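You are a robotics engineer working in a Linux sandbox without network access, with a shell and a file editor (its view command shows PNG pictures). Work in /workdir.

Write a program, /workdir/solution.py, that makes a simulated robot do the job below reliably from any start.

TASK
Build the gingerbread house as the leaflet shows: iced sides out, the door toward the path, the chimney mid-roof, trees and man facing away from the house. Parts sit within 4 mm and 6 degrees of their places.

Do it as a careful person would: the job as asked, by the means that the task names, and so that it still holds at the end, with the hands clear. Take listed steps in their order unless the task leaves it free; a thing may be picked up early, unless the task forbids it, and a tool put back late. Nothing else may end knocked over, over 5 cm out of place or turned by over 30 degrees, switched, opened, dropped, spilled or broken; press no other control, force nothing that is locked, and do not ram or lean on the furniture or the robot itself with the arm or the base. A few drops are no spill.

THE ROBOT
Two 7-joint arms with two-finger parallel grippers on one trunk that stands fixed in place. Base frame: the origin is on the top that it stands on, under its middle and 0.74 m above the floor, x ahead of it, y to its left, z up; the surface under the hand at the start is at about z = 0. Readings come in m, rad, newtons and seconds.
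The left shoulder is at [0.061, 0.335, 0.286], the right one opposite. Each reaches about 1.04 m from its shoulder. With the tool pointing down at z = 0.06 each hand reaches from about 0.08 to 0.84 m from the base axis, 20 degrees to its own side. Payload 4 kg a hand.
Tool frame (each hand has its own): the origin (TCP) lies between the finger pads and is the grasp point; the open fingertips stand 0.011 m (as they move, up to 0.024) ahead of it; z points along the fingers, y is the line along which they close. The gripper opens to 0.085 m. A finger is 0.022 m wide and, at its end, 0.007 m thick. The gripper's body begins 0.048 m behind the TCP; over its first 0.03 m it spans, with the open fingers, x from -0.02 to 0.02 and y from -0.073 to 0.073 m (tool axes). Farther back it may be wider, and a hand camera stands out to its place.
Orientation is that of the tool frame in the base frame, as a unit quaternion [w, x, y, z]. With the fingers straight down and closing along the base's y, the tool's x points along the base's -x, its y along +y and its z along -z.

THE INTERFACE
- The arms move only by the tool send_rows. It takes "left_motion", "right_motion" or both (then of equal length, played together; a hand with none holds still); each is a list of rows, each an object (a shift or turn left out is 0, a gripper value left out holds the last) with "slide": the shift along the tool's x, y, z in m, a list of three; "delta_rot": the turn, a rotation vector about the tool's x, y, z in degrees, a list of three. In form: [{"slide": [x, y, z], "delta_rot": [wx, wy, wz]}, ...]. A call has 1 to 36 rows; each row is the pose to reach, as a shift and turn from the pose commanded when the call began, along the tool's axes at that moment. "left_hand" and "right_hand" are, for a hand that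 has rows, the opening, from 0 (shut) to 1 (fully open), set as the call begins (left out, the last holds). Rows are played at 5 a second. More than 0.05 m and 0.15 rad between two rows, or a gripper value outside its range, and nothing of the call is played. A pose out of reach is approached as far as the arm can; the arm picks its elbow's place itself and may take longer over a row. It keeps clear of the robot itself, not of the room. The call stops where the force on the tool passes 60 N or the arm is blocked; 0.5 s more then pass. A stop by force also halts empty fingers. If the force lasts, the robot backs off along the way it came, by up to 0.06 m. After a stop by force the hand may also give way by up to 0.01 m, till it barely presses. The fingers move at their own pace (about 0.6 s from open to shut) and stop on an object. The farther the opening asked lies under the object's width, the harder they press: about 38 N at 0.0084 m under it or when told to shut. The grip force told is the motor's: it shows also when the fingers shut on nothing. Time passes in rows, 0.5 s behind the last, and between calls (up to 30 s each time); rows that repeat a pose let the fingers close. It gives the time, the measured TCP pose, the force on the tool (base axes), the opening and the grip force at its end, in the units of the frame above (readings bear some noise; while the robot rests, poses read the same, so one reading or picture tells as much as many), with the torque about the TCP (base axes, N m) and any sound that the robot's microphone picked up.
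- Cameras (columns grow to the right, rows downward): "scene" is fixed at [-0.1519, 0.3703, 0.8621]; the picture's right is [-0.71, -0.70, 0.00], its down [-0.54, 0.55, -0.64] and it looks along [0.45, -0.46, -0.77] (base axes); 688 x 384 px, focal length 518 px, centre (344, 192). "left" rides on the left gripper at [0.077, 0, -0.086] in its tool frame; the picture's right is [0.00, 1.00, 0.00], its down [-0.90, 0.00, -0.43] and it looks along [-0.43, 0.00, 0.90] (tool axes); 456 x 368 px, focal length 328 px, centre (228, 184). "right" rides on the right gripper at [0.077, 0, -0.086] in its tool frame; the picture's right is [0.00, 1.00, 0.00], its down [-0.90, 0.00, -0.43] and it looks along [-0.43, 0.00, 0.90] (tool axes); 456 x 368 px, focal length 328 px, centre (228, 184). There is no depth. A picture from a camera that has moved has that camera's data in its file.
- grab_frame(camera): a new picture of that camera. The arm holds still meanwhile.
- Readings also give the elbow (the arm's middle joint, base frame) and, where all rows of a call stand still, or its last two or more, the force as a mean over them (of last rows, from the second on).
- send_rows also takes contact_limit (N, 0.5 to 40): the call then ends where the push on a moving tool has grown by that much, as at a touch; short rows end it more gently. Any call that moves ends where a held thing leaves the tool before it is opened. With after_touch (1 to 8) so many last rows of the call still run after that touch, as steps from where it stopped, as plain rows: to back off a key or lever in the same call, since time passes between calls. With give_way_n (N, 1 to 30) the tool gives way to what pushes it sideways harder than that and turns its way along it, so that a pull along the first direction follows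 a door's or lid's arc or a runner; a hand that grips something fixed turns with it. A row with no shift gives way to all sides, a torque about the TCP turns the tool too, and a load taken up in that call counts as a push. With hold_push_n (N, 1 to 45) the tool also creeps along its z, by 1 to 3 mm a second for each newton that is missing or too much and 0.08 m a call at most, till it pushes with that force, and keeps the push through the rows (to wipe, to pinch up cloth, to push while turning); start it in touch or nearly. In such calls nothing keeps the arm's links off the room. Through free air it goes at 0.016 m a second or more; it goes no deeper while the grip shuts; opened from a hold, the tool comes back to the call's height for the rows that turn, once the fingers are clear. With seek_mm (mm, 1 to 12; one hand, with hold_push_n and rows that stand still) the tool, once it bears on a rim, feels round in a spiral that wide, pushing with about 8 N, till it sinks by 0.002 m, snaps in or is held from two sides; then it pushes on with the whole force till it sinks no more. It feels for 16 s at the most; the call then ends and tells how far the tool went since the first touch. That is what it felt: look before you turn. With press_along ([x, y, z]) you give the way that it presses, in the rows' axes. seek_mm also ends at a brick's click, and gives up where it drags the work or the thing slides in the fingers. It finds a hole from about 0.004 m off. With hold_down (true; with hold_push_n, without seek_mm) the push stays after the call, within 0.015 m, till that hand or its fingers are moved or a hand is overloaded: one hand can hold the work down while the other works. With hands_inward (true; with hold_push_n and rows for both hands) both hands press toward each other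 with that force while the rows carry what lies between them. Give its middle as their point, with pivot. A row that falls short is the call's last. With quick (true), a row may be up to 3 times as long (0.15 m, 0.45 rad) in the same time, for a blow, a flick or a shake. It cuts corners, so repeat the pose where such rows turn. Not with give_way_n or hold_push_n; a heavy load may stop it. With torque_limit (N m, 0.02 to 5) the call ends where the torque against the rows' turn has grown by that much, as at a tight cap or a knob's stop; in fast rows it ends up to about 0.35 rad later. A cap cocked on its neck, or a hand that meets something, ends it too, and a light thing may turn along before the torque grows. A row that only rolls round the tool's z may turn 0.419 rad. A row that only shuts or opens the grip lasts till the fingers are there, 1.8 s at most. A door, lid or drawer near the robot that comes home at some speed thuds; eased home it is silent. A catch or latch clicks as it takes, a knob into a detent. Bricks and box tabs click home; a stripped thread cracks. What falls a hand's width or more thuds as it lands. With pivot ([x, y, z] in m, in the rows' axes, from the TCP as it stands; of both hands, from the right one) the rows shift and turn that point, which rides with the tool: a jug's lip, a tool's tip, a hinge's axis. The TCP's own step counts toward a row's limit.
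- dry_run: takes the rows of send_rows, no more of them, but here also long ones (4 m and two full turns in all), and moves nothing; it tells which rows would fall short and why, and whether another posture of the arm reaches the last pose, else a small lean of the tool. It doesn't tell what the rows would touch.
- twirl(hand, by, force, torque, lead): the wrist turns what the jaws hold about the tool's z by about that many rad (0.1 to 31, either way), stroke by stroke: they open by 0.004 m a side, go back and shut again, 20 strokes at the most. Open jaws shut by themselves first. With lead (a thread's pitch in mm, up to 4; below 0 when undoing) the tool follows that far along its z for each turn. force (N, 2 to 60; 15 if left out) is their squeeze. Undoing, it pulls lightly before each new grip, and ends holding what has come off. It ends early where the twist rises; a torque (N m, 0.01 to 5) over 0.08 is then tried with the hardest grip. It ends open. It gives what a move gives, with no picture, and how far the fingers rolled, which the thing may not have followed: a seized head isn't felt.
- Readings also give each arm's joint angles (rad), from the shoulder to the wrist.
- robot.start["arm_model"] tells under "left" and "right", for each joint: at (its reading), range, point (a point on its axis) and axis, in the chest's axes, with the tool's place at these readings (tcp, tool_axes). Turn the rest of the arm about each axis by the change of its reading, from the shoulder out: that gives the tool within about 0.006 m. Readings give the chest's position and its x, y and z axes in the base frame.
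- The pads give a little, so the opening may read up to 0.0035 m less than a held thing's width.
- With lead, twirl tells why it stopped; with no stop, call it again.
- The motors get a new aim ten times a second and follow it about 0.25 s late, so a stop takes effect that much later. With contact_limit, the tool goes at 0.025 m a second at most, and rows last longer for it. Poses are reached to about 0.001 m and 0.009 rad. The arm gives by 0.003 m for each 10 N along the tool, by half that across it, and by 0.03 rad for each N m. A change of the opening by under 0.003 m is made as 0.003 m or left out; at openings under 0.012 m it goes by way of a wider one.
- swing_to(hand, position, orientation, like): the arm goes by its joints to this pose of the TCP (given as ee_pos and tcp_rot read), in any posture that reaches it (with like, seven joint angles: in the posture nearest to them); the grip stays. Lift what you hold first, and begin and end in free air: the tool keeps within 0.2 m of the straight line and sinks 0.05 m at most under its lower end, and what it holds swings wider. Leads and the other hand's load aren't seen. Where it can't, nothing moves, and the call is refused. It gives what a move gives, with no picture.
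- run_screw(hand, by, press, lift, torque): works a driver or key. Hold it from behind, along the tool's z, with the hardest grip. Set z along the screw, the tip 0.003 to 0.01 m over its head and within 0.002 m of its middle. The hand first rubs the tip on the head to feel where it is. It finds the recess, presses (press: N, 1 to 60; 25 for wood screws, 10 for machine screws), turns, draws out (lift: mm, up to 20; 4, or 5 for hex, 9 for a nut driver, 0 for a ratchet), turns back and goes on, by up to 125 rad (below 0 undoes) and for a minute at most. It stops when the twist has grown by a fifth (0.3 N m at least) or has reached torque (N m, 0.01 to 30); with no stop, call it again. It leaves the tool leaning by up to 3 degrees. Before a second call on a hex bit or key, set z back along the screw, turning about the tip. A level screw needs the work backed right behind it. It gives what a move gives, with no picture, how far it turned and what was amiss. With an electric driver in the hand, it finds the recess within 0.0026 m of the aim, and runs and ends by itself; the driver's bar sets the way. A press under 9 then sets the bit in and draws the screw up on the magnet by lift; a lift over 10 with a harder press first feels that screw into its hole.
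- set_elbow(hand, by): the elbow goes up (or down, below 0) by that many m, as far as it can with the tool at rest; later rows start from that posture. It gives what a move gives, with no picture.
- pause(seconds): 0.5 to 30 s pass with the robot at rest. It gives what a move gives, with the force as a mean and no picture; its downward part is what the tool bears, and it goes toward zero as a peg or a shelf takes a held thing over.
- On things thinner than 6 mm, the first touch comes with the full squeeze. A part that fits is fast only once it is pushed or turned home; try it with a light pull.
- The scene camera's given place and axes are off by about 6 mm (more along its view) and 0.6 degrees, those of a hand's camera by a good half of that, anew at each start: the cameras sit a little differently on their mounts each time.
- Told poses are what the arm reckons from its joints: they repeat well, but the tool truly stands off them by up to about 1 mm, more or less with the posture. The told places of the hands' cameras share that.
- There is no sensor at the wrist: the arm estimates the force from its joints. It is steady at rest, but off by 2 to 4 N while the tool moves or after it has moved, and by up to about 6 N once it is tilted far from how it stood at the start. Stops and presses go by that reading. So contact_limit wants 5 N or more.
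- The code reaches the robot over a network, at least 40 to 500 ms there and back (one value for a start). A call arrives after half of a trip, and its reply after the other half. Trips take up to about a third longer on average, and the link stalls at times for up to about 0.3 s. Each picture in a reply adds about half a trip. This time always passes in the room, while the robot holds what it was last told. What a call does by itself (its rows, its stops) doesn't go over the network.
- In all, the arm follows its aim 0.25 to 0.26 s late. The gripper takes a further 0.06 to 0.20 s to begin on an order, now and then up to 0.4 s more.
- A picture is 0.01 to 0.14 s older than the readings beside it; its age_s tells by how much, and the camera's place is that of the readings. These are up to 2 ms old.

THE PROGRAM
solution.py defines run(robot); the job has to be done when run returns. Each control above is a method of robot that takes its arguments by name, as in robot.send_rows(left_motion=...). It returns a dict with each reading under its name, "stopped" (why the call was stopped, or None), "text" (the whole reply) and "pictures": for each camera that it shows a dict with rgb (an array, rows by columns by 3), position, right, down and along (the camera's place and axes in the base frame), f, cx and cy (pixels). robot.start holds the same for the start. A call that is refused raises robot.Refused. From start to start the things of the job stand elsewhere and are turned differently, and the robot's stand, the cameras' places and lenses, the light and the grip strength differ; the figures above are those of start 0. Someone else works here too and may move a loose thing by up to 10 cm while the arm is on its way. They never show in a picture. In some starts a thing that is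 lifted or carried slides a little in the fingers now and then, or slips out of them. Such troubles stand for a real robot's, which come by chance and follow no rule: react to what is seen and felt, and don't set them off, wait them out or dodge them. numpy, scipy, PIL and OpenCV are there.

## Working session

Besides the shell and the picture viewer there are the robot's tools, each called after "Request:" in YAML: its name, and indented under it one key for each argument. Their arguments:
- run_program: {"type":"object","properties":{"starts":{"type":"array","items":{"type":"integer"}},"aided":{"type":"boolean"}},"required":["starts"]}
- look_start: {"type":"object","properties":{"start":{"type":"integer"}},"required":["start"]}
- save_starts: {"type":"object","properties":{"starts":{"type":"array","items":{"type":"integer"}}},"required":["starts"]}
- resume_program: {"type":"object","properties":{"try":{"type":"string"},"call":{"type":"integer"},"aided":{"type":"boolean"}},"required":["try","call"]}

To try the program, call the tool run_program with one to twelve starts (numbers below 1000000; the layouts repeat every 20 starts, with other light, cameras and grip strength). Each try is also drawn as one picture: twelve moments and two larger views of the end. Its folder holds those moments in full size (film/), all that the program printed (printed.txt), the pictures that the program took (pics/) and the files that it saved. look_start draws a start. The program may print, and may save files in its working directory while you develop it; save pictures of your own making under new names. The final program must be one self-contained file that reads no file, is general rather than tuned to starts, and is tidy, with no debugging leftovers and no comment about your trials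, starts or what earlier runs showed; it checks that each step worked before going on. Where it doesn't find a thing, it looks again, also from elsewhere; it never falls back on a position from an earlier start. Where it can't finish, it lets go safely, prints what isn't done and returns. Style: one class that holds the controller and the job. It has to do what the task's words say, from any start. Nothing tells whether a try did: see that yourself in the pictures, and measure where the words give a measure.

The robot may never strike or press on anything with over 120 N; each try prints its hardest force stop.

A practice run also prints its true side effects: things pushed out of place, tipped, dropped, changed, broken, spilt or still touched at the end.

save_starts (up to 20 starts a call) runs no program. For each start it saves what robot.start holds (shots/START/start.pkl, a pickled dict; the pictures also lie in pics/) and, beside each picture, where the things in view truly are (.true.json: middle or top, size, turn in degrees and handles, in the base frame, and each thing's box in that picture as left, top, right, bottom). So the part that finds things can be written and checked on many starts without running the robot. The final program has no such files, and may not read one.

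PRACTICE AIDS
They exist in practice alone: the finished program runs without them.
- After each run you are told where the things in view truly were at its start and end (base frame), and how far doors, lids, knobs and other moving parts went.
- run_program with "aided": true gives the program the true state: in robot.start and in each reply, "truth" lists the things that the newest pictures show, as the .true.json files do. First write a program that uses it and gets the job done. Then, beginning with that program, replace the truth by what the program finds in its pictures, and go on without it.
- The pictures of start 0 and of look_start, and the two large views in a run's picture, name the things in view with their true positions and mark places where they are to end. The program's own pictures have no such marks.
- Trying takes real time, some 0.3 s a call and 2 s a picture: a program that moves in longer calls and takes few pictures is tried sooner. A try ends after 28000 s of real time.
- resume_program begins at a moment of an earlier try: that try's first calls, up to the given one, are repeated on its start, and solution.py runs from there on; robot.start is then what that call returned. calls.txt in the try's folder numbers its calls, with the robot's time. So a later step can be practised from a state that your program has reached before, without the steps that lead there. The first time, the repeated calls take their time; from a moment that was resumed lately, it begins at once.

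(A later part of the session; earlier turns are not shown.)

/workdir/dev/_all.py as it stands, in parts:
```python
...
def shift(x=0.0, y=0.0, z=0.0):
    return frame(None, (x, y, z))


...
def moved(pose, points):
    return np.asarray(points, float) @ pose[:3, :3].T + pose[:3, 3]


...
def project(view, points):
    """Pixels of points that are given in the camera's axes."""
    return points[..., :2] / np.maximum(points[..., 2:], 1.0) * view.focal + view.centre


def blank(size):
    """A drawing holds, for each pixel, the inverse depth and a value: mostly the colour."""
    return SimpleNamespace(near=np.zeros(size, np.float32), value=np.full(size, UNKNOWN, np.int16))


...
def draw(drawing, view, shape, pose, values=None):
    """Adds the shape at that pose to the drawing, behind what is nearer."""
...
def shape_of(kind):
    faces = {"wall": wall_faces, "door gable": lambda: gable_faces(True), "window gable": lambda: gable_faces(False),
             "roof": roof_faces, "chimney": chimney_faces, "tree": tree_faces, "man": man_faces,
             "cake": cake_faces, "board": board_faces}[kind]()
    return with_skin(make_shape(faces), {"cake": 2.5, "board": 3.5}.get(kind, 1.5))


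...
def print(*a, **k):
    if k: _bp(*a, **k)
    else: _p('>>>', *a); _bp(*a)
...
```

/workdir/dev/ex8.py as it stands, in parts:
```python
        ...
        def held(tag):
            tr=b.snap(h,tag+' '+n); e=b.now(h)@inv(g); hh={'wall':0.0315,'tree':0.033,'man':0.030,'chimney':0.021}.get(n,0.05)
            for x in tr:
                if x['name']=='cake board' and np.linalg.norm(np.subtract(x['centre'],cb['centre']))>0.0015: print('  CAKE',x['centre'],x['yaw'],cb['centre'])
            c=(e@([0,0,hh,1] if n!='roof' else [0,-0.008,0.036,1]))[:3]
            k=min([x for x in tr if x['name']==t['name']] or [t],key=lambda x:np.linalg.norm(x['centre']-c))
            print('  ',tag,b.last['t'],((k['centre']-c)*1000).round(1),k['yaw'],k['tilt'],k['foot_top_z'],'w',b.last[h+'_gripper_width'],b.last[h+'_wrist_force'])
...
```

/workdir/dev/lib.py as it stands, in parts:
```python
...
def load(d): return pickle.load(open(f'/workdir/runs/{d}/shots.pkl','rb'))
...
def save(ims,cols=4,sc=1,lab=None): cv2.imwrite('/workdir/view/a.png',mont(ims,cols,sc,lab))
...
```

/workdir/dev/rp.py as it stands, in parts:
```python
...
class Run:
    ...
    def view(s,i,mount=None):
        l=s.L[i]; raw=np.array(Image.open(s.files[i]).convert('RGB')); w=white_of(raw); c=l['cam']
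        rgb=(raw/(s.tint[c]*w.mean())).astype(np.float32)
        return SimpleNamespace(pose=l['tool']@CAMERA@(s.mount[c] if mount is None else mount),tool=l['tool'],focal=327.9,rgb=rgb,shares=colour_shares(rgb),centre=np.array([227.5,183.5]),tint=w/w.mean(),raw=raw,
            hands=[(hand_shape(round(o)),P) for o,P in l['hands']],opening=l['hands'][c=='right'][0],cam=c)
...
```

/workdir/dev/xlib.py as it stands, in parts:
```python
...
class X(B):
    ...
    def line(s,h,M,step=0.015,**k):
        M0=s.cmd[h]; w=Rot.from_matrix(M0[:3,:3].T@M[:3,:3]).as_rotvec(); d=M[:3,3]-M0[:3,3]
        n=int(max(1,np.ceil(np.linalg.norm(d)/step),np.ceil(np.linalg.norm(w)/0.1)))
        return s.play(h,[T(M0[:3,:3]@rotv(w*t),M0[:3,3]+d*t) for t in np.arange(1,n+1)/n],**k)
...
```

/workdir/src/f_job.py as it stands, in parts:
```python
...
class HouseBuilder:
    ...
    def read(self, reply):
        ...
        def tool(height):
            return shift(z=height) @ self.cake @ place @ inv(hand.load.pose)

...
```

```bash
cd /workdir && cut -c1-420 runs/017_start0/log.txt | sed 's/^\[[^]]*\] //' | head -150
```

```text
dict_keys(['stopped', 'text', 'every row is in reach', 'truth', 'pictures']) {'stopped': None, 'text': 'every row is in reach', 'every row is in reach': '', 'truth': [{'name': 'cake board', 'centre': [0.309, 0.02, 0.022], 'size': [0.2, 0.2, 0.019], 'yaw': -91.0, 'tilt': 0, 'foot_top_z': [0.012, 0.031]}, {'name': 'gingerbread wall', 'centre': [0.224, 0.212, 0.044], 'size': [0.11, 0.006, 0.063], 'yaw':
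0 150 -150 every row is in reach
0 150 -200 every row is in reach
0 150 -250 left hand would fall short: row 2, 3 (row 2: the arm would meet the other arm; short by 0.065 m and 0.0 rad; no clear posture reaches the last pose from here; it does with the tool turned by [-0.262, 0.0, 0.0] rad about the base axes)
0 150 -300 left hand would fall short: row 1, 2, 3 (row 1: the arm would meet the other arm; short by 0.027 m and 0.0 rad; no clear posture reaches the last pose from here; it does with the tool turned by [-0.524, 0.0, 0.0] rad about the base axes)
0 150 -350 left hand would fall short: row 1, 2, 3 (row 1: the arm would meet the other arm; short by 0.073 m and 0.0 rad; no clear posture reaches the last pose from here)
0 200 -150 every row is in reach
0 200 -200 every row is in reach
0 200 -250 every row is in reach
0 200 -300 left hand would fall short: row 2, 3 (row 2: the arm would meet the other arm; short by 0.118 m and 0.0 rad; no clear posture reaches the last pose from here; it does with the tool turned by [-0.262, 0.0, 0.0] rad about the base axes)
0 200 -350 left hand would fall short: row 1, 2, 3 (row 1: joint 4 at its end (1 is at the shoulder); short by 0.013 m and 0.0 rad; no clear posture reaches the last pose from here; it does with the tool turned by [-0.192, 0.192, 0.0] rad about the base axes)
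0 250 -150 every row is in reach
0 250 -200 every row is in reach
0 250 -250 every row is in reach
0 250 -300 every row is in reach
0 250 -350 left hand would fall short: row 1, 2 (row 1: joint 4 at its end (1 is at the shoulder); short by 0.026 m and 0.0 rad; another posture of the arm reaches the last pose)
0 300 -150 every row is in reach
0 300 -200 every row is in reach
0 300 -250 every row is in reach
0 300 -300 every row is in reach
0 300 -350 left hand would fall short: row 1, 2 (row 1: joint 4 at its end (1 is at the shoulder); short by 0.041 m and 0.0 rad; another posture of the arm reaches the last pose)
180 150 -150 every row is in reach
180 150 -200 every row is in reach
180 150 -250 every row is in reach
180 150 -300 left hand would fall short: row 1, 2, 3 (row 1: the arm would meet the other arm; short by 0.051 m and 0.646 rad; no clear posture reaches the last pose from here; it does with the tool turned by [-0.175, 0.192, 0.0] rad about the base axes)
180 150 -350 left hand would fall short: row 1, 2, 3 (row 1: the arm would meet the other arm; short by 0.084 m and 0.89 rad; no clear posture reaches the last pose from here; it does with the tool turned by [-0.349, 0.384, 0.0] rad about the base axes)
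180 200 -150 every row is in reach
180 200 -200 every row is in reach
180 200 -250 every row is in reach
180 200 -300 every row is in reach
180 200 -350 left hand would fall short: row 1 (row 1: joint 4 at its end (1 is at the shoulder); short by 0.013 m and 0.14 rad; another posture of the arm reaches the last pose)
180 250 -150 every row is in reach
180 250 -200 every row is in reach
180 250 -250 every row is in reach
180 250 -300 every row is in reach
180 250 -350 left hand would fall short: row 1, 2 (row 1: joint 4 at its end (1 is at the shoulder); short by 0.024 m and 0.262 rad; another posture of the arm reaches the last pose)
180 300 -150 every row is in reach
180 300 -200 every row is in reach
180 300 -250 every row is in reach
180 300 -300 every row is in reach
180 300 -350 left hand would fall short: row 1, 2 (row 1: joint 4 at its end (1 is at the shoulder); short by 0.041 m and 0.489 rad; another posture of the arm reaches the last pose)
ok
[-0.4 -0.6 -0.1  0.2  0.1 -0.2] [ 1.6  0.8  0.7  1.2 -0.5  1.3 -2.6] (np.float64(0.05774095575762557), array([ 1.5,  0.8,  0.4,  1.1, -0.3,  1.2, -2.7]))
t: 28.3
left_ee_pos: [0.2017, -0.2436, 0.17]
left_tcp_rot: [0.002, 0.709, 0.705, 0.001]
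left_wrist_force: [0.1, -0.3, -1.3]
left_mean force: [0.11, -0.27, -1.31]
left_moment: [0.08, 0.22, -0.02]
left_gripper_width: 0.0851
left_gripper_force: 0.0
left_joint angles: [1.634, 0.831, 0.653, 1.161, -0.483, 1.295, -2.583]
left_elbow: [0.0471, 0.0169, 0.5671]
right_ee_pos: [0.2701, -0.4998, 0.2997]
right_tcp_rot: [-0.001, 0.906, 0.424, 0.0]
right_wrist_force: [-0.7, 0.4, 0.1]
right_mean force: [-0.71, 0.46, 0.02]
right_moment: [0.05, 0.05, 0.0]
right_gripper_width: 0.0851
right_gripper_force: 0.1
right_joint angles: [-1.346, -0.065, -0.607, 1.934, -0.04, 1.262, 1.627]
right_elbow: [0.0469, -0.302, 0.7049]
chest position: [0.0001, -0.0, 0.2858]
chest axes: [[1.0, 0.0, 0.0], [0.0, 1.0, 0.0], [0.0, 0.0, 1.0]]
ok
[ 0.5 -0.9 -0.6 -0.1  0.2 -0.2] [ 1.3  0.8 -0.1  1.1  0.   1.2  0.2] (np.float64(1.8969961357879175e-09), array([1.3, 0.8, 0. , 1.1, 0. , 1.2, 0.2]))
t: 44.9
left_ee_pos: [0.2001, -0.2433, 0.1694]
left_tcp_rot: [0.002, -0.706, 0.708, 0.001]
left_wrist_force: [-0.2, -0.8, -0.6]
left_mean force: [-0.15, -0.8, -0.55]
left_moment: [0.06, 0.19, -0.06]
left_gripper_width: 0.0851
left_gripper_force: 0.0
left_joint angles: [1.304, 0.78, -0.052, 1.136, 0.042, 1.23, 0.218]
left_elbow: [0.1429, 0.0462, 0.585]
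right_ee_pos: [0.2701, -0.4998, 0.2997]
right_tcp_rot: [-0.001, 0.906, 0.424, 0.0]
right_wrist_force: [-0.8, 0.4, -0.1]
right_mean force: [-0.74, 0.45, 0.04]
right_moment: [0.04, 0.01, 0.01]
right_gripper_width: 0.0851
right_gripper_force: 0.1
right_joint angles: [-1.344, -0.065, -0.607, 1.934, -0.04, 1.262, 1.627]
right_elbow: [0.047, -0.302, 0.7049]
chest position: [0.0001, -0.0, 0.2858]
chest axes: [[1.0, 0.0, 0.0], [0.0, 1.0, 0.0], [0.0, 0.0, 1.0]]
ok
[ 0.1 -0.9  0.5  0.2  0.1 -0.2] [ 1.4  1.1  0.5  0.6 -0.5  1.6 -2.7] (np.float64(0.11430786250421514), array([ 1.4,  1.1,  0.4,  0.5, -0.3,  1.6, -2.8]))
t: 61.5
left_ee_pos: [0.2509, -0.3261, 0.1707]
left_tcp_rot: [0.002, 0.708, 0.706, 0.001]
left_wrist_force: [0.4, -0.1, -1.6]
left_mean force: [0.36, -0.09, -1.59]
left_moment: [-0.08, 0.15, -0.1]
left_gripper_width: 0.0851
left_gripper_force: 0.1
left_joint angles: [1.414, 1.08, 0.538, 0.55, -0.466, 1.573, -2.71]
left_elbow: [0.125, -0.037, 0.4811]
right_ee_pos: [0.2701, -0.4998, 0.2997]
right_tcp_rot: [-0.001, 0.906, 0.424, 0.0]
right_wrist_force: [-0.7, 0.3, 0.0]
right_mean force: [-0.77, 0.41, 0.02]
right_moment: [0.07, 0.06, 0.01]
right_gripper_width: 0.0851
right_gripper_force: 0.1
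right_joint angles: [-1.344, -0.065, -0.606, 1.934, -0.04, 1.262, 1.627]
right_elbow: [0.0469, -0.3019, 0.7063]
chest position: [0.0001, -0.0, 0.2858]
chest axes: [[1.0, 0.0, 0.0], [0.0, 1.0, 0.0], [0.0, 0.0, 1.0]]
ok
[ 0.6 -0.3 -0.   0.2  0.2 -0.2] [ 1.3  1.1 -0.1  0.5  0.   1.6  0.3] (np.float64(1.5597882142548884e-09), array([1.3, 1.1, 0. , 0.5, 0. , 1.5, 0.3]))
t: 78.1
left_ee_pos: [0.2498, -0.3255, 0.1702]
left_tcp_rot: [0.0, -0.706, 0.708, 0.002]
left_wrist_force: [0.1, 0.1, -0.4]
left_mean force: [0.07, 0.1, -0.44]
left_moment: [-0.01, 0.14, -0.16]
left_gripper_width: 0.0851
left_gripper_force: 0.0
left_joint angles: [1.274, 1.073, -0.052, 0.524, 0.042, 1.552, 0.274]
left_elbow: [0.1731, -0.0221, 0.4869]
right_ee_pos: [0.2702, -0.4998, 0.2997]
right_tcp_rot: [-0.001, 0.906, 0.424, 0.0]
right_wrist_force: [-0.9, 0.4, -0.1]
right_mean force: [-0.82, 0.43, 0.02]
right_moment: [0.03, 0.02, 0.01]
right_gripper_width: 0.0851
right_gripper_force: 0.0
right_joint angles: [-1.342, -0.065, -0.606, 1.934, -0.04, 1.262, 1.627]
right_elbow: [0.0469, -0.3019, 0.7063]
chest position: [0.0001, -0.0, 0.2858]
chest axes: [[1.0, 0.0, 0.0], [0.0, 1.0, 0.0], [0.0, 0.0, 1.0]]
```

```bash
cd /workdir && W=200 ./lg 016_start33 '.' | sed -n '/PLAN man/,$p' | grep -v "part \|refit L" | head -90; cat dev/t19.py
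```

```text
[606.2 c255] PLAN man [253.4 -196.6 11.9 -0.5 0.4 -88.1] left grasp [9.8 0. 66.5 178.5 0. -23.5] w 5.8 cost 1.98 
[623.4 c261] fingers left ask 4.5 w 5.9 F 6.5
[626.6 c264] held L85 man [-0.5 -0.1 -13.1 0.1 -0.1 -0.1] sup 0.77 len 23 w 5.6 ERR [1. -3.2 12.5] yaw -87.5/-88.0 tilt 0
[626.6 c264] >>> Looking again: the man has moved in the fingers so that it cannot be set in.
[626.6 c264] PUT BACK left
[632.3 c266] STOP touch row 12 [[-1.3, -0.3, 1.5]]
[636.8 c268] SURVEY
[655.7 c276] calibrate left True sup 0.90 [0.1 -1.1 9. 0.2 -0.2 -0.1] ERR [1. -0.6 0.] yaw -87.9/-88.0 tilt 0
[692.6 c291] calibrate right True sup 0.94 [-1.3 0.7 0.5 0.1 0. 0.1] ERR [1.1 0.5 0.] yaw -88.1/-88.0 tilt 0
[705.5 c297] done [1, 1, 1, 1, 1, 1, 1, 1, 1, 0]
[705.5 c297] PLAN man [254.4 -197.4 13.3 -1.4 -2.3 -87.6] left grasp [9.8 0. 66.5 178.5 0. -23.5] w 5.8 cost 1.98 
[731.5 c305] fingers left ask 4.5 w 5.6 F 5.6
[734.8 c308] held L99 man [-0.8 -0.1 0.5 -0.1 0. 0.] sup 0.70 len 29 w 5.6 ERR [1.1 -0.7 0.1] yaw -87.6/-88.0 tilt 0
[739.3 c310] held L100 man [0.2 -0. -10.4 -0. 0.6 0.] sup 0.89 len 25 w 5.6 ERR [0.9 -5.5 10.2] yaw -87.9/-88.0 tilt 3
[739.3 c310] cake [-0.3 -0.7 0. 0. 0. 0.3] sup 0.86 len 285 ERR [0.4 0.7 0.] yaw -87.8/-88.0 tilt 0
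[739.3 c310] >>> Looking again: the man has moved in the fingers so that it cannot be set in.
[739.3 c310] PUT BACK left
[747.3 c312] STOP touch row 13 [[-2.4, -0.3, 1.1]]
[751.6 c314] SURVEY
[770.5 c322] calibrate left True sup 0.89 [0.1 -1.1 9. 0.2 -0.2 -0.1] ERR [0.8 -0.4 0.] yaw -87.9/-88.0 tilt 0
[805.5 c336] calibrate right True sup 0.95 [-1.3 0.7 0.5 0.1 0. 0.1] ERR [1.1 0.5 0.] yaw -88.1/-88.0 tilt 0
[818.4 c342] done [1, 1, 1, 1, 1, 1, 1, 1, 1, 0]
[818.4 c342] PLAN man [254.4 -197.9 13.1 -2.3 -2.3 -88.2] left grasp [9.8 0. 66.5 178.5 0. -23.5] w 5.8 cost 1.98 
[843.9 c350] fingers left ask 4.5 w 5.6 F 5.8
[847.1 c353] held L114 man [-0.4 -0.1 2.1 0. -0.1 -0.1] sup 0.71 len 30 w 5.6 ERR [0.2 -0.6 -0.7] yaw -87.4/-88.0 tilt 0
[851.6 c355] held L115 man [-0.3 -0.1 -5.9 0. 0.5 -0.] sup 0.91 len 27 w 5.6 ERR [0.5 -3.4 6.9] yaw -88.2/-89.0 tilt 2
[851.6 c355] cake [-0.1 -0.5 0. 0. 0. 0.3] sup 0.89 len 280 ERR [0.6 0.6 0.] yaw -87.8/-88.0 tilt 0
[854.6 c357] held L116 man [-0. -0.1 -6.3 0.2 0.7 -0.1] sup 0.88 len 27 w 5.6 ERR [0.5 -4. 6.9] yaw -87.7/-88.0 tilt 3
[854.6 c357] cake [-0.7 -0.2 0. 0. 0. -0.] sup 0.68 len 261 ERR [0.4 1.4 0.] yaw -87.9/-88.0 tilt 0
[854.6 c358] held L117 man [-0.1 -0.1 -6.2 0.2 0.5 -0.1] sup 0.93 len 27 w 5.6 ERR [0.5 -3.8 6.8] yaw -87.7/-88.0 tilt 3
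[854.6 c358] cake [-0.3 0.1 0. 0. 0. -0.1] sup 0.70 len 262 ERR [0.5 1.6 0.] yaw -88.0/-88.0 tilt 0
[854.6 c359] held L118 man [0.1 -0.1 -6.4 0.2 0.5 -0.1] sup 0.89 len 27 w 5.6 ERR [0.5 -4. 6.9] yaw -87.7/-88.0 tilt 3
[854.6 c359] cake [-0.2 0.1 0. 0. 0. -0.1] sup 0.75 len 258 ERR [0.6 1.8 0.] yaw -88.1/-88.0 tilt 0
[858.8 c360] STOP touch row 3 [[-2.8, -0.7, 1.4]]
[858.8 c361] held L119 man [-0.4 -0. -6.1 -0. 0.3 0.] sup 0.86 len 27 w 5.6 ERR [0.7 -2.6 6.2] yaw -88.3/-89.0 tilt 4
[858.8 c361] miss set_in 4.60 [0.8 0.1 15.2 -0.2 -0. -0.2]
[862.8 c364] held L120 man [-0.1 -0. -7.3 0. -0.1 -0.] sup 0.93 len 27 w 5.6 ERR [0.8 -3.2 7.1] yaw -88.3/-89.0 tilt 4
[862.8 c364] cake [1.2 0.1 0. 0. 0. 0.2] sup 0.88 len 273 ERR [0.7 0.6 0.] yaw -87.9/-88.0 tilt 0
[865.5 c366] held L121 man [-0.7 -0. -6.1 0.2 -0.3 -0.] sup 0.94 len 27 w 5.6 ERR [0.9 -3.1 6.8] yaw -87.8/-88.0 tilt 5
[865.5 c366] cake [-0.7 -0.1 0. 0. 0. -0.] sup 0.68 len 261 ERR [0.6 1.3 0.] yaw -87.9/-88.0 tilt 0
[868.1 c367] STOP touch row 4 [[-0.5, -1.3, 1.3]]
[868.1 c368] held L122 man [0.3 0. -13.6 -0.1 0.1 0.1] sup 0.65 len 25 w 5.6 ERR [0.3 -6.9 10.4] yaw -88.0/-88.0 tilt 13
[868.1 c368] miss set_in 5.80 [5.3 -0.6 18.4 -0.5 -0.7 -0.]
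[872.1 c371] held L123 man [-0.3 -0. -12.4 0. -0.6 0.] sup 0.71 len 23 w 5.6 ERR [1. -5.5 9.7] yaw -87.9/-88.0 tilt 14
[872.1 c371] cake [0.5 -0.2 0. 0. 0. 0.1] sup 0.90 len 278 ERR [0.4 0.8 0.] yaw -87.9/-88.0 tilt 0
[874.9 c373] held L124 man [0.4 0. 24.7 -0. 0.1 -0.] sup 0.61 len 39 w 5.6 ERR [0.6 2.3 -26.7] yaw -87.9/-88.0 tilt 15
[874.9 c373] cake [0.1 0.3 0. 0. 0. -0.1] sup 0.77 len 260 ERR [0.7 0.7 0.] yaw -87.9/-88.0 tilt 0
[877.8 c375] held L125 man [-0.6 -0.1 17. 0.1 -0.7 -0.] sup 0.56 len 38 w 5.6 ERR [0.6 1.7 -19.5] yaw -88.0/-88.0 tilt 15
[877.8 c375] cake [-0.1 -0.1 0. 0. 0. -0.1] sup 0.76 len 284 ERR [0.5 0.9 0.] yaw -88.0/-88.0 tilt 0
[881.9 c377] held L126 man [-0.5 -0. 22.9 0.1 -0.1 0.] sup 0.61 len 35 w 5.6 ERR [0.9 2.2 -25.1] yaw -88.0/-88.0 tilt 15
[881.9 c377] miss set_in 2.77 [-0.2 0.2 -9.1 0.4 -0.5 0.]
[885.2 c378] >>> Looking again: the man does not go into its place.
[885.2 c378] PUT BACK left
[897.1 c382] SURVEY
[916.0 c390] calibrate left True sup 0.90 [0.1 -1.1 9. 0.2 -0.2 -0.1] ERR [0.8 -0.3 0.] yaw -87.9/-88.0 tilt 0
[951.2 c404] calibrate right True sup 0.94 [-1.3 0.7 0.5 0.1 0. 0.1] ERR [1.2 0.6 0.] yaw -88.1/-88.0 tilt 0
[964.4 c410] done [1, 1, 1, 1, 1, 1, 1, 1, 1, 0]
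[964.4 c410] >>> Looking again: there is no way to take hold of the man.
[964.4 c410] SURVEY
[992.6 c417] calibrate right True sup 0.95 [-1.3 0.7 0.5 0.1 0. 0.1] ERR [1.1 0.5 0.] yaw -88.1/-88.0 tilt 0
[1028.6 c431] calibrate left True sup 0.89 [0.1 -1.1 9. 0.2 -0.2 -0.1] ERR [0.9 -0.5 0.] yaw -87.9/-88.0 tilt 0
[1041.5 c437] done [1, 1, 1, 1, 1, 1, 1, 1, 1, 0]
[1041.5 c437] >>> Looking again: there is no way to take hold of the man.
[1041.5 c437] SURVEY
[1064.2 c444] calibrate left True sup 0.90 [0.1 -1.1 9. 0.2 -0.2 -0.1] ERR [0.7 -0.1 0.] yaw -87.9/-88.0 tilt 0
[1099.8 c458] calibrate right True sup 0.95 [-1.3 0.7 0.5 0.1 0. 0.1] ERR [1.2 0.6 0.] yaw -88.1/-88.0 tilt 0
[1113.2 c464] done [1, 1, 1, 1, 1, 1, 1, 1, 1, 0]
[1134.2 c471] calibrate right True sup 0.95 [-1.3 0.7 0.5 0.1 0. 0.1] ERR [1.2 0.3 0.] yaw -88.1/-88.0 tilt 0
[1134.2 c471] SURVEY
[1155.1 c478] calibrate right True sup 0.95 [-1.3 0.7 0.5 0.1 0. 0.1] ERR [1. 0.5 0.] yaw -88.1/-88.0 tilt 0
[1190.9 c492] calibrate left True sup 0.90 [0.1 -1.1 9. 0.2 -0.2 -0.1] ERR [0.8 -0.1 0.] yaw -87.9/-88.0 tilt 0
[1203.8 c498] done [1, 1, 1, 1, 1, 1, 1, 1, 1, 0]
[1209.5 c499] >>> Not in place: man.
[1209.5 c499] END
from dev.rp import *
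out=[]
for run in ('015_start0','014_start0'):
  S=load(run)
  print([(i,s['tag'],s['cam']) for i,s in enumerate(S)])
S=load('015_start0')
for i in (2,4):
    s=S[i]; v=mkview(s); P=s['other'].copy(); P[:3,3]*=1000
    im=cv2.resize((255*(v.raw[...,::-1]/255)**.45).astype(np.uint8),None,fx=2,fy=2,interpolation=cv2.INTER_CUBIC)
    sh=hand_shape(6 if i==2 else 23); m=match_edges(v,blank((368,456)),sh,P,2) 
    for p in project(v,moved(inv(v.pose)@P,sh.edge_points[::2])): cv2.circle(im,tuple(np.rint(p*2).astype(int)),0,(0,255,0),-1)
    out.append(im)
save(out,2)
```

```bash
cd /workdir && cat > dev/t20.py <<'E'
from dev.rp import *
R=Run('016_start33'); out=[]
for i in (85,99,100,114,115,119,122,124):
    v=R.view(i); im=(255*(v.raw[...,::-1]/255)**.7).astype(np.uint8)
    out.append(cv2.resize(im[60:330,128:328],None,fx=2,fy=2,interpolation=cv2.INTER_CUBIC))
save(out,4)
E
python -m dev.t20
```

```text
(no output)
```

View /workdir/view/a.png

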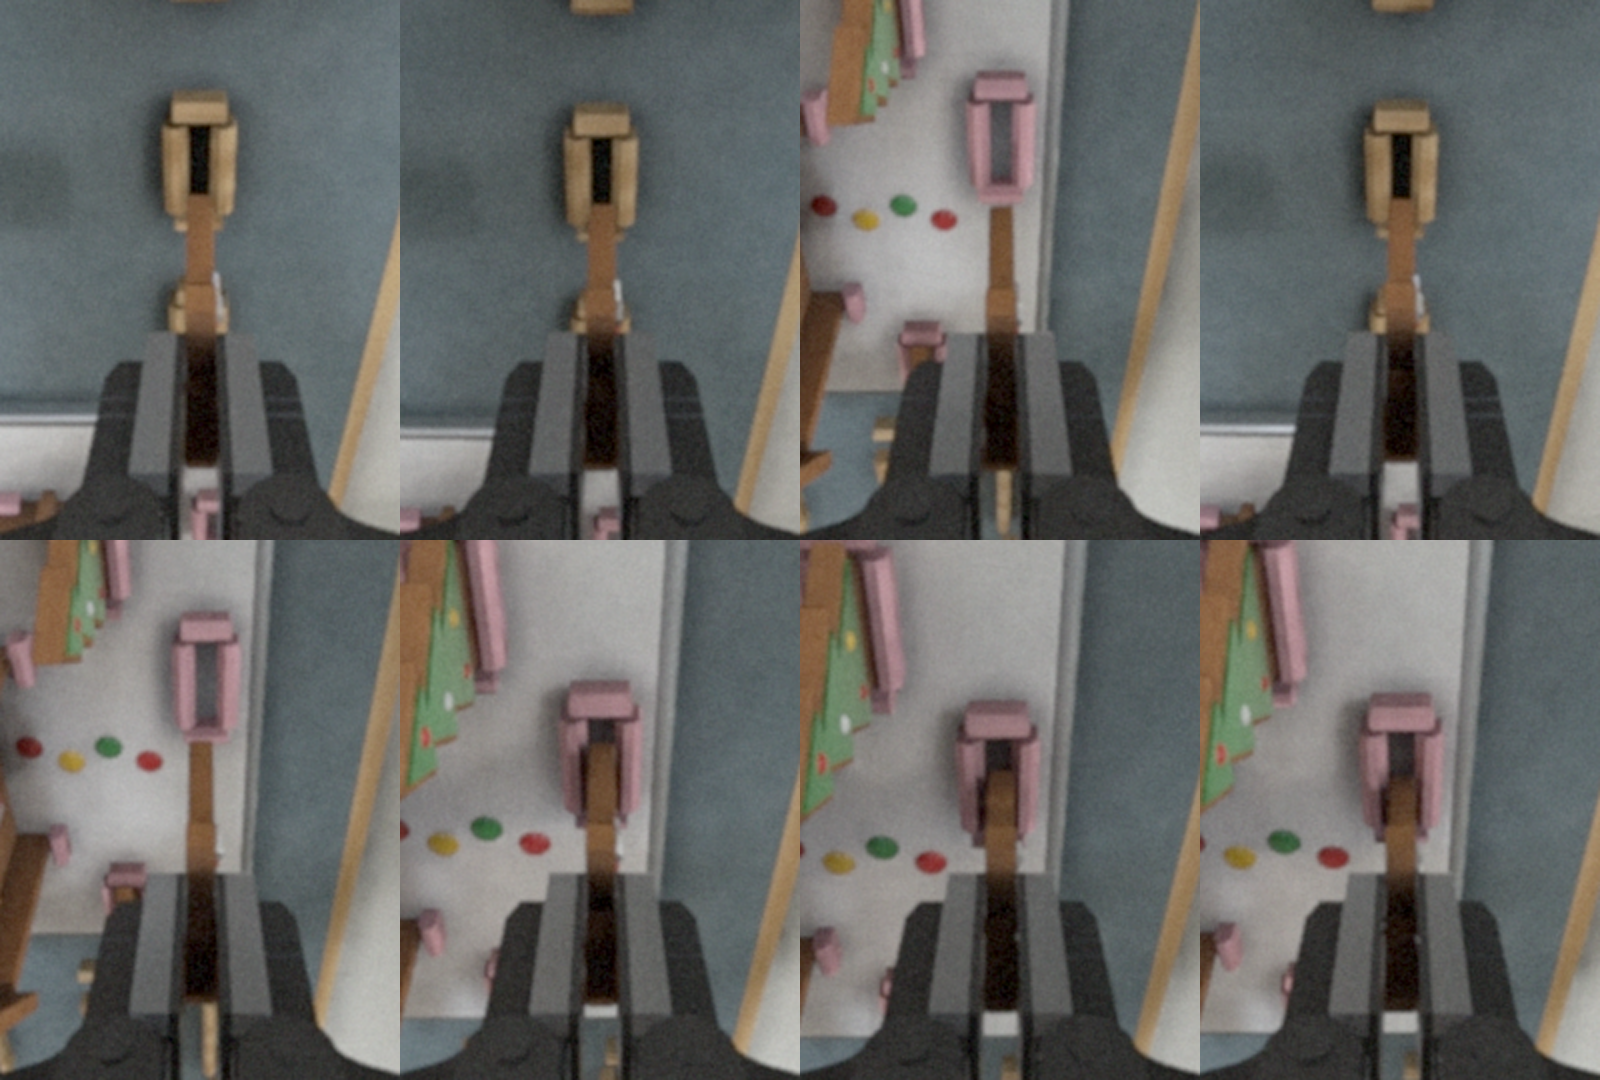

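```bash
cd /workdir && cat > dev/t21.py <<'E'
from dev.rp import *
import re
# dataset of held views
D=[]
for run in sys.argv[1:]:
    R=Run(run); log=open(R.d+'/log.txt').read()
    for i,l in enumerate(R.L):
        m=re.search(r'held L%d (.*?) \[(.*?)\] sup (\S+) len (\S+) w (\S+) ERR \[(.*?)\] yaw (\S+) tilt (\S+)'%i,log)
        if not m: continue
        kind=m[1]; ts=[t for t in l['truth'] if t['name']=='gingerbread '+kind]
        t=min(ts,key=lambda t:norm(np.array(t['centre'])*1000-l['tool'][:3,3]))
        g=l['grasp']; mid=shape_of(kind).middle*(1,kind=='roof',1)
        dev=moved(inv(l['tool']),np.array(t['centre'])*1000)-moved(inv(g['pose']),mid)
        D.append(dict(run=run,i=i,kind=kind,by=l['by'],dev=dev,tilt=t.get('tilt'),err=np.array(m[6].split(),float),sup=float(m[3]),face=g['face'],est=np.array(m[2].split(),float),centre=np.array(t['centre'])*1000))
pickle.dump(D,open('/tmp/held.pkl','wb'))
for k in KINDS[:-1]:
    d=[x for x in D if x['kind']==k]; e=np.array([norm(x['err']) for x in d])
    print(k,len(d),'err pct',np.percentile(e,[50,75,90,100]),'n>4',(e>4).sum())
    for x in d:
        if norm(x['err'])>4 or norm(x['dev'])>4: print('    ',x['run'][-7:],x['i'],x['by'],'dev',x['dev'].round(1),'tilt',x['tilt'],'err',x['err'],x['sup'])
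E
python -m dev.t21 016_start31 016_start32 016_start33 016_start34 016_start38 016_start42
```

```text
wall 68 err pct [1.99 2.51 4.38 9.24] n>4 10
     start31 24 set_in dev [-1.3  0.5 -2.7] tilt 0 err [0.8 0.5 5.3] 0.88
     start31 27 set_in dev [-1.1  1.  -4.8] tilt 0 err [-0.2  0.9 -0.2] 0.97
     start33 14 pick dev [ 0.7 -1.  -0.6] tilt 0 err [1.1 0.1 6.3] 0.8
     start33 15 set_in dev [ 1.1  0.  -0. ] tilt 0 err [0.4 0.2 5.9] 0.94
     start34 33 set_in dev [ 1.7 -0.7 -0.5] tilt 1 err [0.2 0.7 4.1] 0.98
     start34 35 set_in dev [ 1.1 -0.  -0.3] tilt 0 err [ 2.4 -0.  -3.4] 0.92
     start34 37 set_in dev [ 1.1  0.1 -2. ] tilt 2 err [-2.5  0.1  8.9] 0.87
     start34 40 set_in dev [ 0.4 -0.3 -1.7] tilt 1 err [-1.7  0.6  8.7] 0.96
     start42 24 pick dev [ 1.2  0.9 -0.5] tilt 0 err [-0.8 -2.1 -3.4] 0.97
     start42 34 set_in dev [ 0.3 -0.3  2.1] tilt 0 err [-0.3  1.1 -5.4] 0.99
     start42 37 set_in dev [0.4 0.8 1.6] tilt 0 err [ 0.7  1.1 -4.7] 0.97
door gable 31 err pct [ 1.75  3.89  7.24 11.37] n>4 8
     start33 28 pick dev [ 1.9 -0.9 -0.2] tilt 0 err [ 0.9 -1.   4.9] 0.97
     start34 48 pick dev [ 0.6 -1.2 -0.7] tilt 0 err [ 1.2 -0.8 -4.3] 0.98
     start38 31 set_in dev [-0.8  0.7  0. ] tilt 0 err [ 0.6 -2.3  5.9] 0.96
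     start38 32 set_in dev [-0.2 -0.1 -0.1] tilt 0 err [ 0.1 -1.1  9.6] 0.91
     start38 33 set_in dev [-0.3  0.4 -0.2] tilt 0 err [ 0.4 -2.5  9. ] 0.91
     start38 36 set_in dev [-0.5  0.8 -0.1] tilt 1 err [ 0.7 -1.1  3.9] 0.78
     start38 37 set_in dev [-1.1  0.7 -0.3] tilt 0 err [ 1.1 -1.9  6.9] 0.8
     start42 41 pick dev [-2.8  0.3  0.4] tilt 0 err [ 0.6 -3.8 10.7] 0.77
window gable 24 err pct [1.53 1.91 2.95 7.52] n>4 1
     start33 35 pick dev [ 1.4 -1.2 -1. ] tilt 0 err [ 1.3 -0.2  7.4] 0.98
     start42 49 set_in dev [-0.3  1.3 10.8] tilt 1 err [ 0.2 -1.2 -0.4] 0.96
     start42 50 set_in dev [-1.2  1.3 10.8] tilt 0 err [-0.2 -1.3 -1.1] 0.98
     start42 51 set_in dev [-1.5  1.7 10.5] tilt 0 err [-1.  -1.6 -0.3] 0.91
roof 49 err pct [1.46 1.91 2.17 2.62] n>4 0
chimney 24 err pct [1.6  2.31 4.2  8.79] n>4 3
     start32 66 set_in dev [-0.3 -1.4  1.2] tilt 5 err [ 1.3 -4.4  7.5] 0.98
     start32 67 set_in dev [-0.6 -0.9  1.2] tilt 15 err [ 1.  -5.8 -5.3] 0.94
     start38 66 set_in dev [-1.6  1.   0.4] tilt 0 err [ 0.6 -3.8  2.2] 0.94
tree 66 err pct [ 1.82  3.2   9.18 14.19] n>4 16
     start31 82 pick dev [-0.3 -0.3  0.8] tilt 0 err [0.3 3.7 5.8] 0.93
     start31 85 set_in dev [-1.3 -1.3 -0.5] tilt 0 err [ 1.3  7.1 11. ] 0.86
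     start32 75 pick dev [-0.5 -0.8 -0.5] tilt 0 err [0.5 2.5 3.3] 0.76
     start32 76 set_in dev [-0.4 -0.2 -1.5] tilt 1 err [-0.2  4.7  6.9] 0.78
     start32 77 set_in dev [-1.  -1.  -1.3] tilt 1 err [0.6 2.7 3. ] 0.94
     start33 68 set_in dev [ 0.2 -0.3 -1.1] tilt 0 err [ 0.2  5.9 12.9] 0.76
     start34 76 pick dev [ 0.3 -0.4 -1.8] tilt 0 err [0.4 2.3 8.3] 0.82
     start34 100 pick dev [-0.3 -0.6 -0.7] tilt 0 err [0.7 5.5 8.6] 0.73
     start34 147 pick dev [ 0.4 -0.3 -1.3] tilt 1 err [0.3 2.2 9.9] 0.69
     start34 174 set_in dev [ 0.  -1.1 -2. ] tilt 0 err [1.3 1.2 4.9] 0.96
     start34 175 set_in dev [ 0.1 -0.8 -1.9] tilt 2 err [0.8 2.8 8.7] 0.85
     start34 178 set_in dev [ 0.4 -1.2 -2.6] tilt 0 err [1.1 2.  8.9] 0.85
     start34 203 set_in dev [-0.2  1.4 -1.3] tilt 0 err [ 1.  -3.  11.8] 0.76
     start34 228 set_in dev [ 0.4  1.1 -0.8] tilt 0 err [ 0.6 -2.6 12.7] 0.75
     start38 80 pick dev [ 0.1  0.4 -2.2] tilt 0 err [ 0.8  1.  -6.2] 0.88
     start42 77 set_in dev [-0.7  1.1 -1.7] tilt 1 err [-2.  -0.9  3.8] 0.89
man 37 err pct [ 1.96  7.99 12.72 26.81] n>4 17
     start31 156 set_in dev [ 0.3  1.  -0.9] tilt 0 err [ 0.8 -1.9  9.3] 0.9
     start33 85 pick dev [-0.5  0.6 -0.2] tilt 0 err [ 1.  -3.2 12.5] 0.77
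     start33 100 set_in dev [-2.   0.7  0.9] tilt 3 err [ 0.9 -5.5 10.2] 0.89
     start33 115 set_in dev [-1.5  0.3  1.6] tilt 2 err [ 0.5 -3.4  6.9] 0.91
     start33 116 set_in dev [-1.6  0.2  1.4] tilt 3 err [ 0.5 -4.   6.9] 0.88
     start33 117 set_in dev [-1.6  0.2  1.4] tilt 3 err [ 0.5 -3.8  6.8] 0.93
     start33 118 set_in dev [-1.6  0.1  1.4] tilt 3 err [ 0.5 -4.   6.9] 0.89
     start33 119 set_in dev [-1.2  0.6  0.6] tilt 4 err [ 0.7 -2.6  6.2] 0.86
     start33 120 set_in dev [-1.4  0.7  0.5] tilt 4 err [ 0.8 -3.2  7.1] 0.93
     start33 121 set_in dev [-2.2  0.7  1.3] tilt 5 err [ 0.9 -3.1  6.8] 0.94
     start33 122 set_in dev [-3.8  0.2 -1.8] tilt 13 err [ 0.3 -6.9 10.4] 0.65
     start33 123 set_in dev [-3.5  0.8 -1.7] tilt 14 err [ 1.  -5.5  9.7] 0.71
     start33 124 set_in dev [-4.2  0.7 -1.6] tilt 15 err [  0.6   2.3 -26.7] 0.61
     start33 125 set_in dev [-4.4  0.6 -2.2] tilt 15 err [  0.6   1.7 -19.5] 0.56
     start33 126 set_in dev [-4.7  0.8 -2. ] tilt 15 err [  0.9   2.2 -25.1] 0.61
     start42 87 set_in dev [-0.3  0.9 -1.3] tilt 0 err [-1.3 -0.9  6.7] 0.89
     start42 90 set_in dev [-0.4  1.9 -2.1] tilt 1 err [  2.5  -1.7 -12.2] 0.89
```

```bash
cd /workdir && cat > dev/t22.py <<'E'
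from dev.rp import *
D=pickle.load(open('/tmp/held.pkl','rb')); RR={}
kind=sys.argv[1]; d=[x for x in D if x['kind']==kind]; d=sorted(d,key=lambda x:-norm(x['err']))[:10]+d[::max(1,len(d)//6)][:6]
out=[]
for x in d:
    R=RR.setdefault(x['run'],None) or Run(x['run']); RR[x['run']]=R; v=R.view(x['i']); l=R.L[x['i']]
    im=cv2.resize((255*(v.raw[...,::-1]/255)**.55).astype(np.uint8),None,fx=2.5,fy=2.5,interpolation=cv2.INTER_CUBIC)
    P=v.tool@shift(*x['dev'])@inv(l['grasp']['pose']); sh=shape_of(kind)
    dr=draw(blank((368,456)),v,sh,P,np.arange(len(sh.faces))); c=int(project(v,moved(inv(v.pose),moved(v.tool,[0,0,30])))[0])
    col=dr.value[:,c].astype(int); col[dr.near[:,c]==0]=-1
    for r in np.flatnonzero(np.diff(col)): cv2.line(im,(int((c+14)*2.5),int((r+1)*2.5)),(int((c+22)*2.5),int((r+1)*2.5)),(0,255,0),1)
    im=im[:,int((c-22)*2.5):int((c-22)*2.5)+112].copy(); cv2.putText(im,'%s %d'%(x['run'][-2:],x['i']),(2,14),0,.5,(0,0,255),1); cv2.putText(im,'%.0f'%x['err'][2],(2,30),0,.5,(0,0,255),1); out.append(im)
cv2.imwrite('view/a.png',np.hstack(out))
E
python -m dev.t22 wall; cp view/a.png view/b.png; python -m dev.t22 tree
```

```text
(no output)
```

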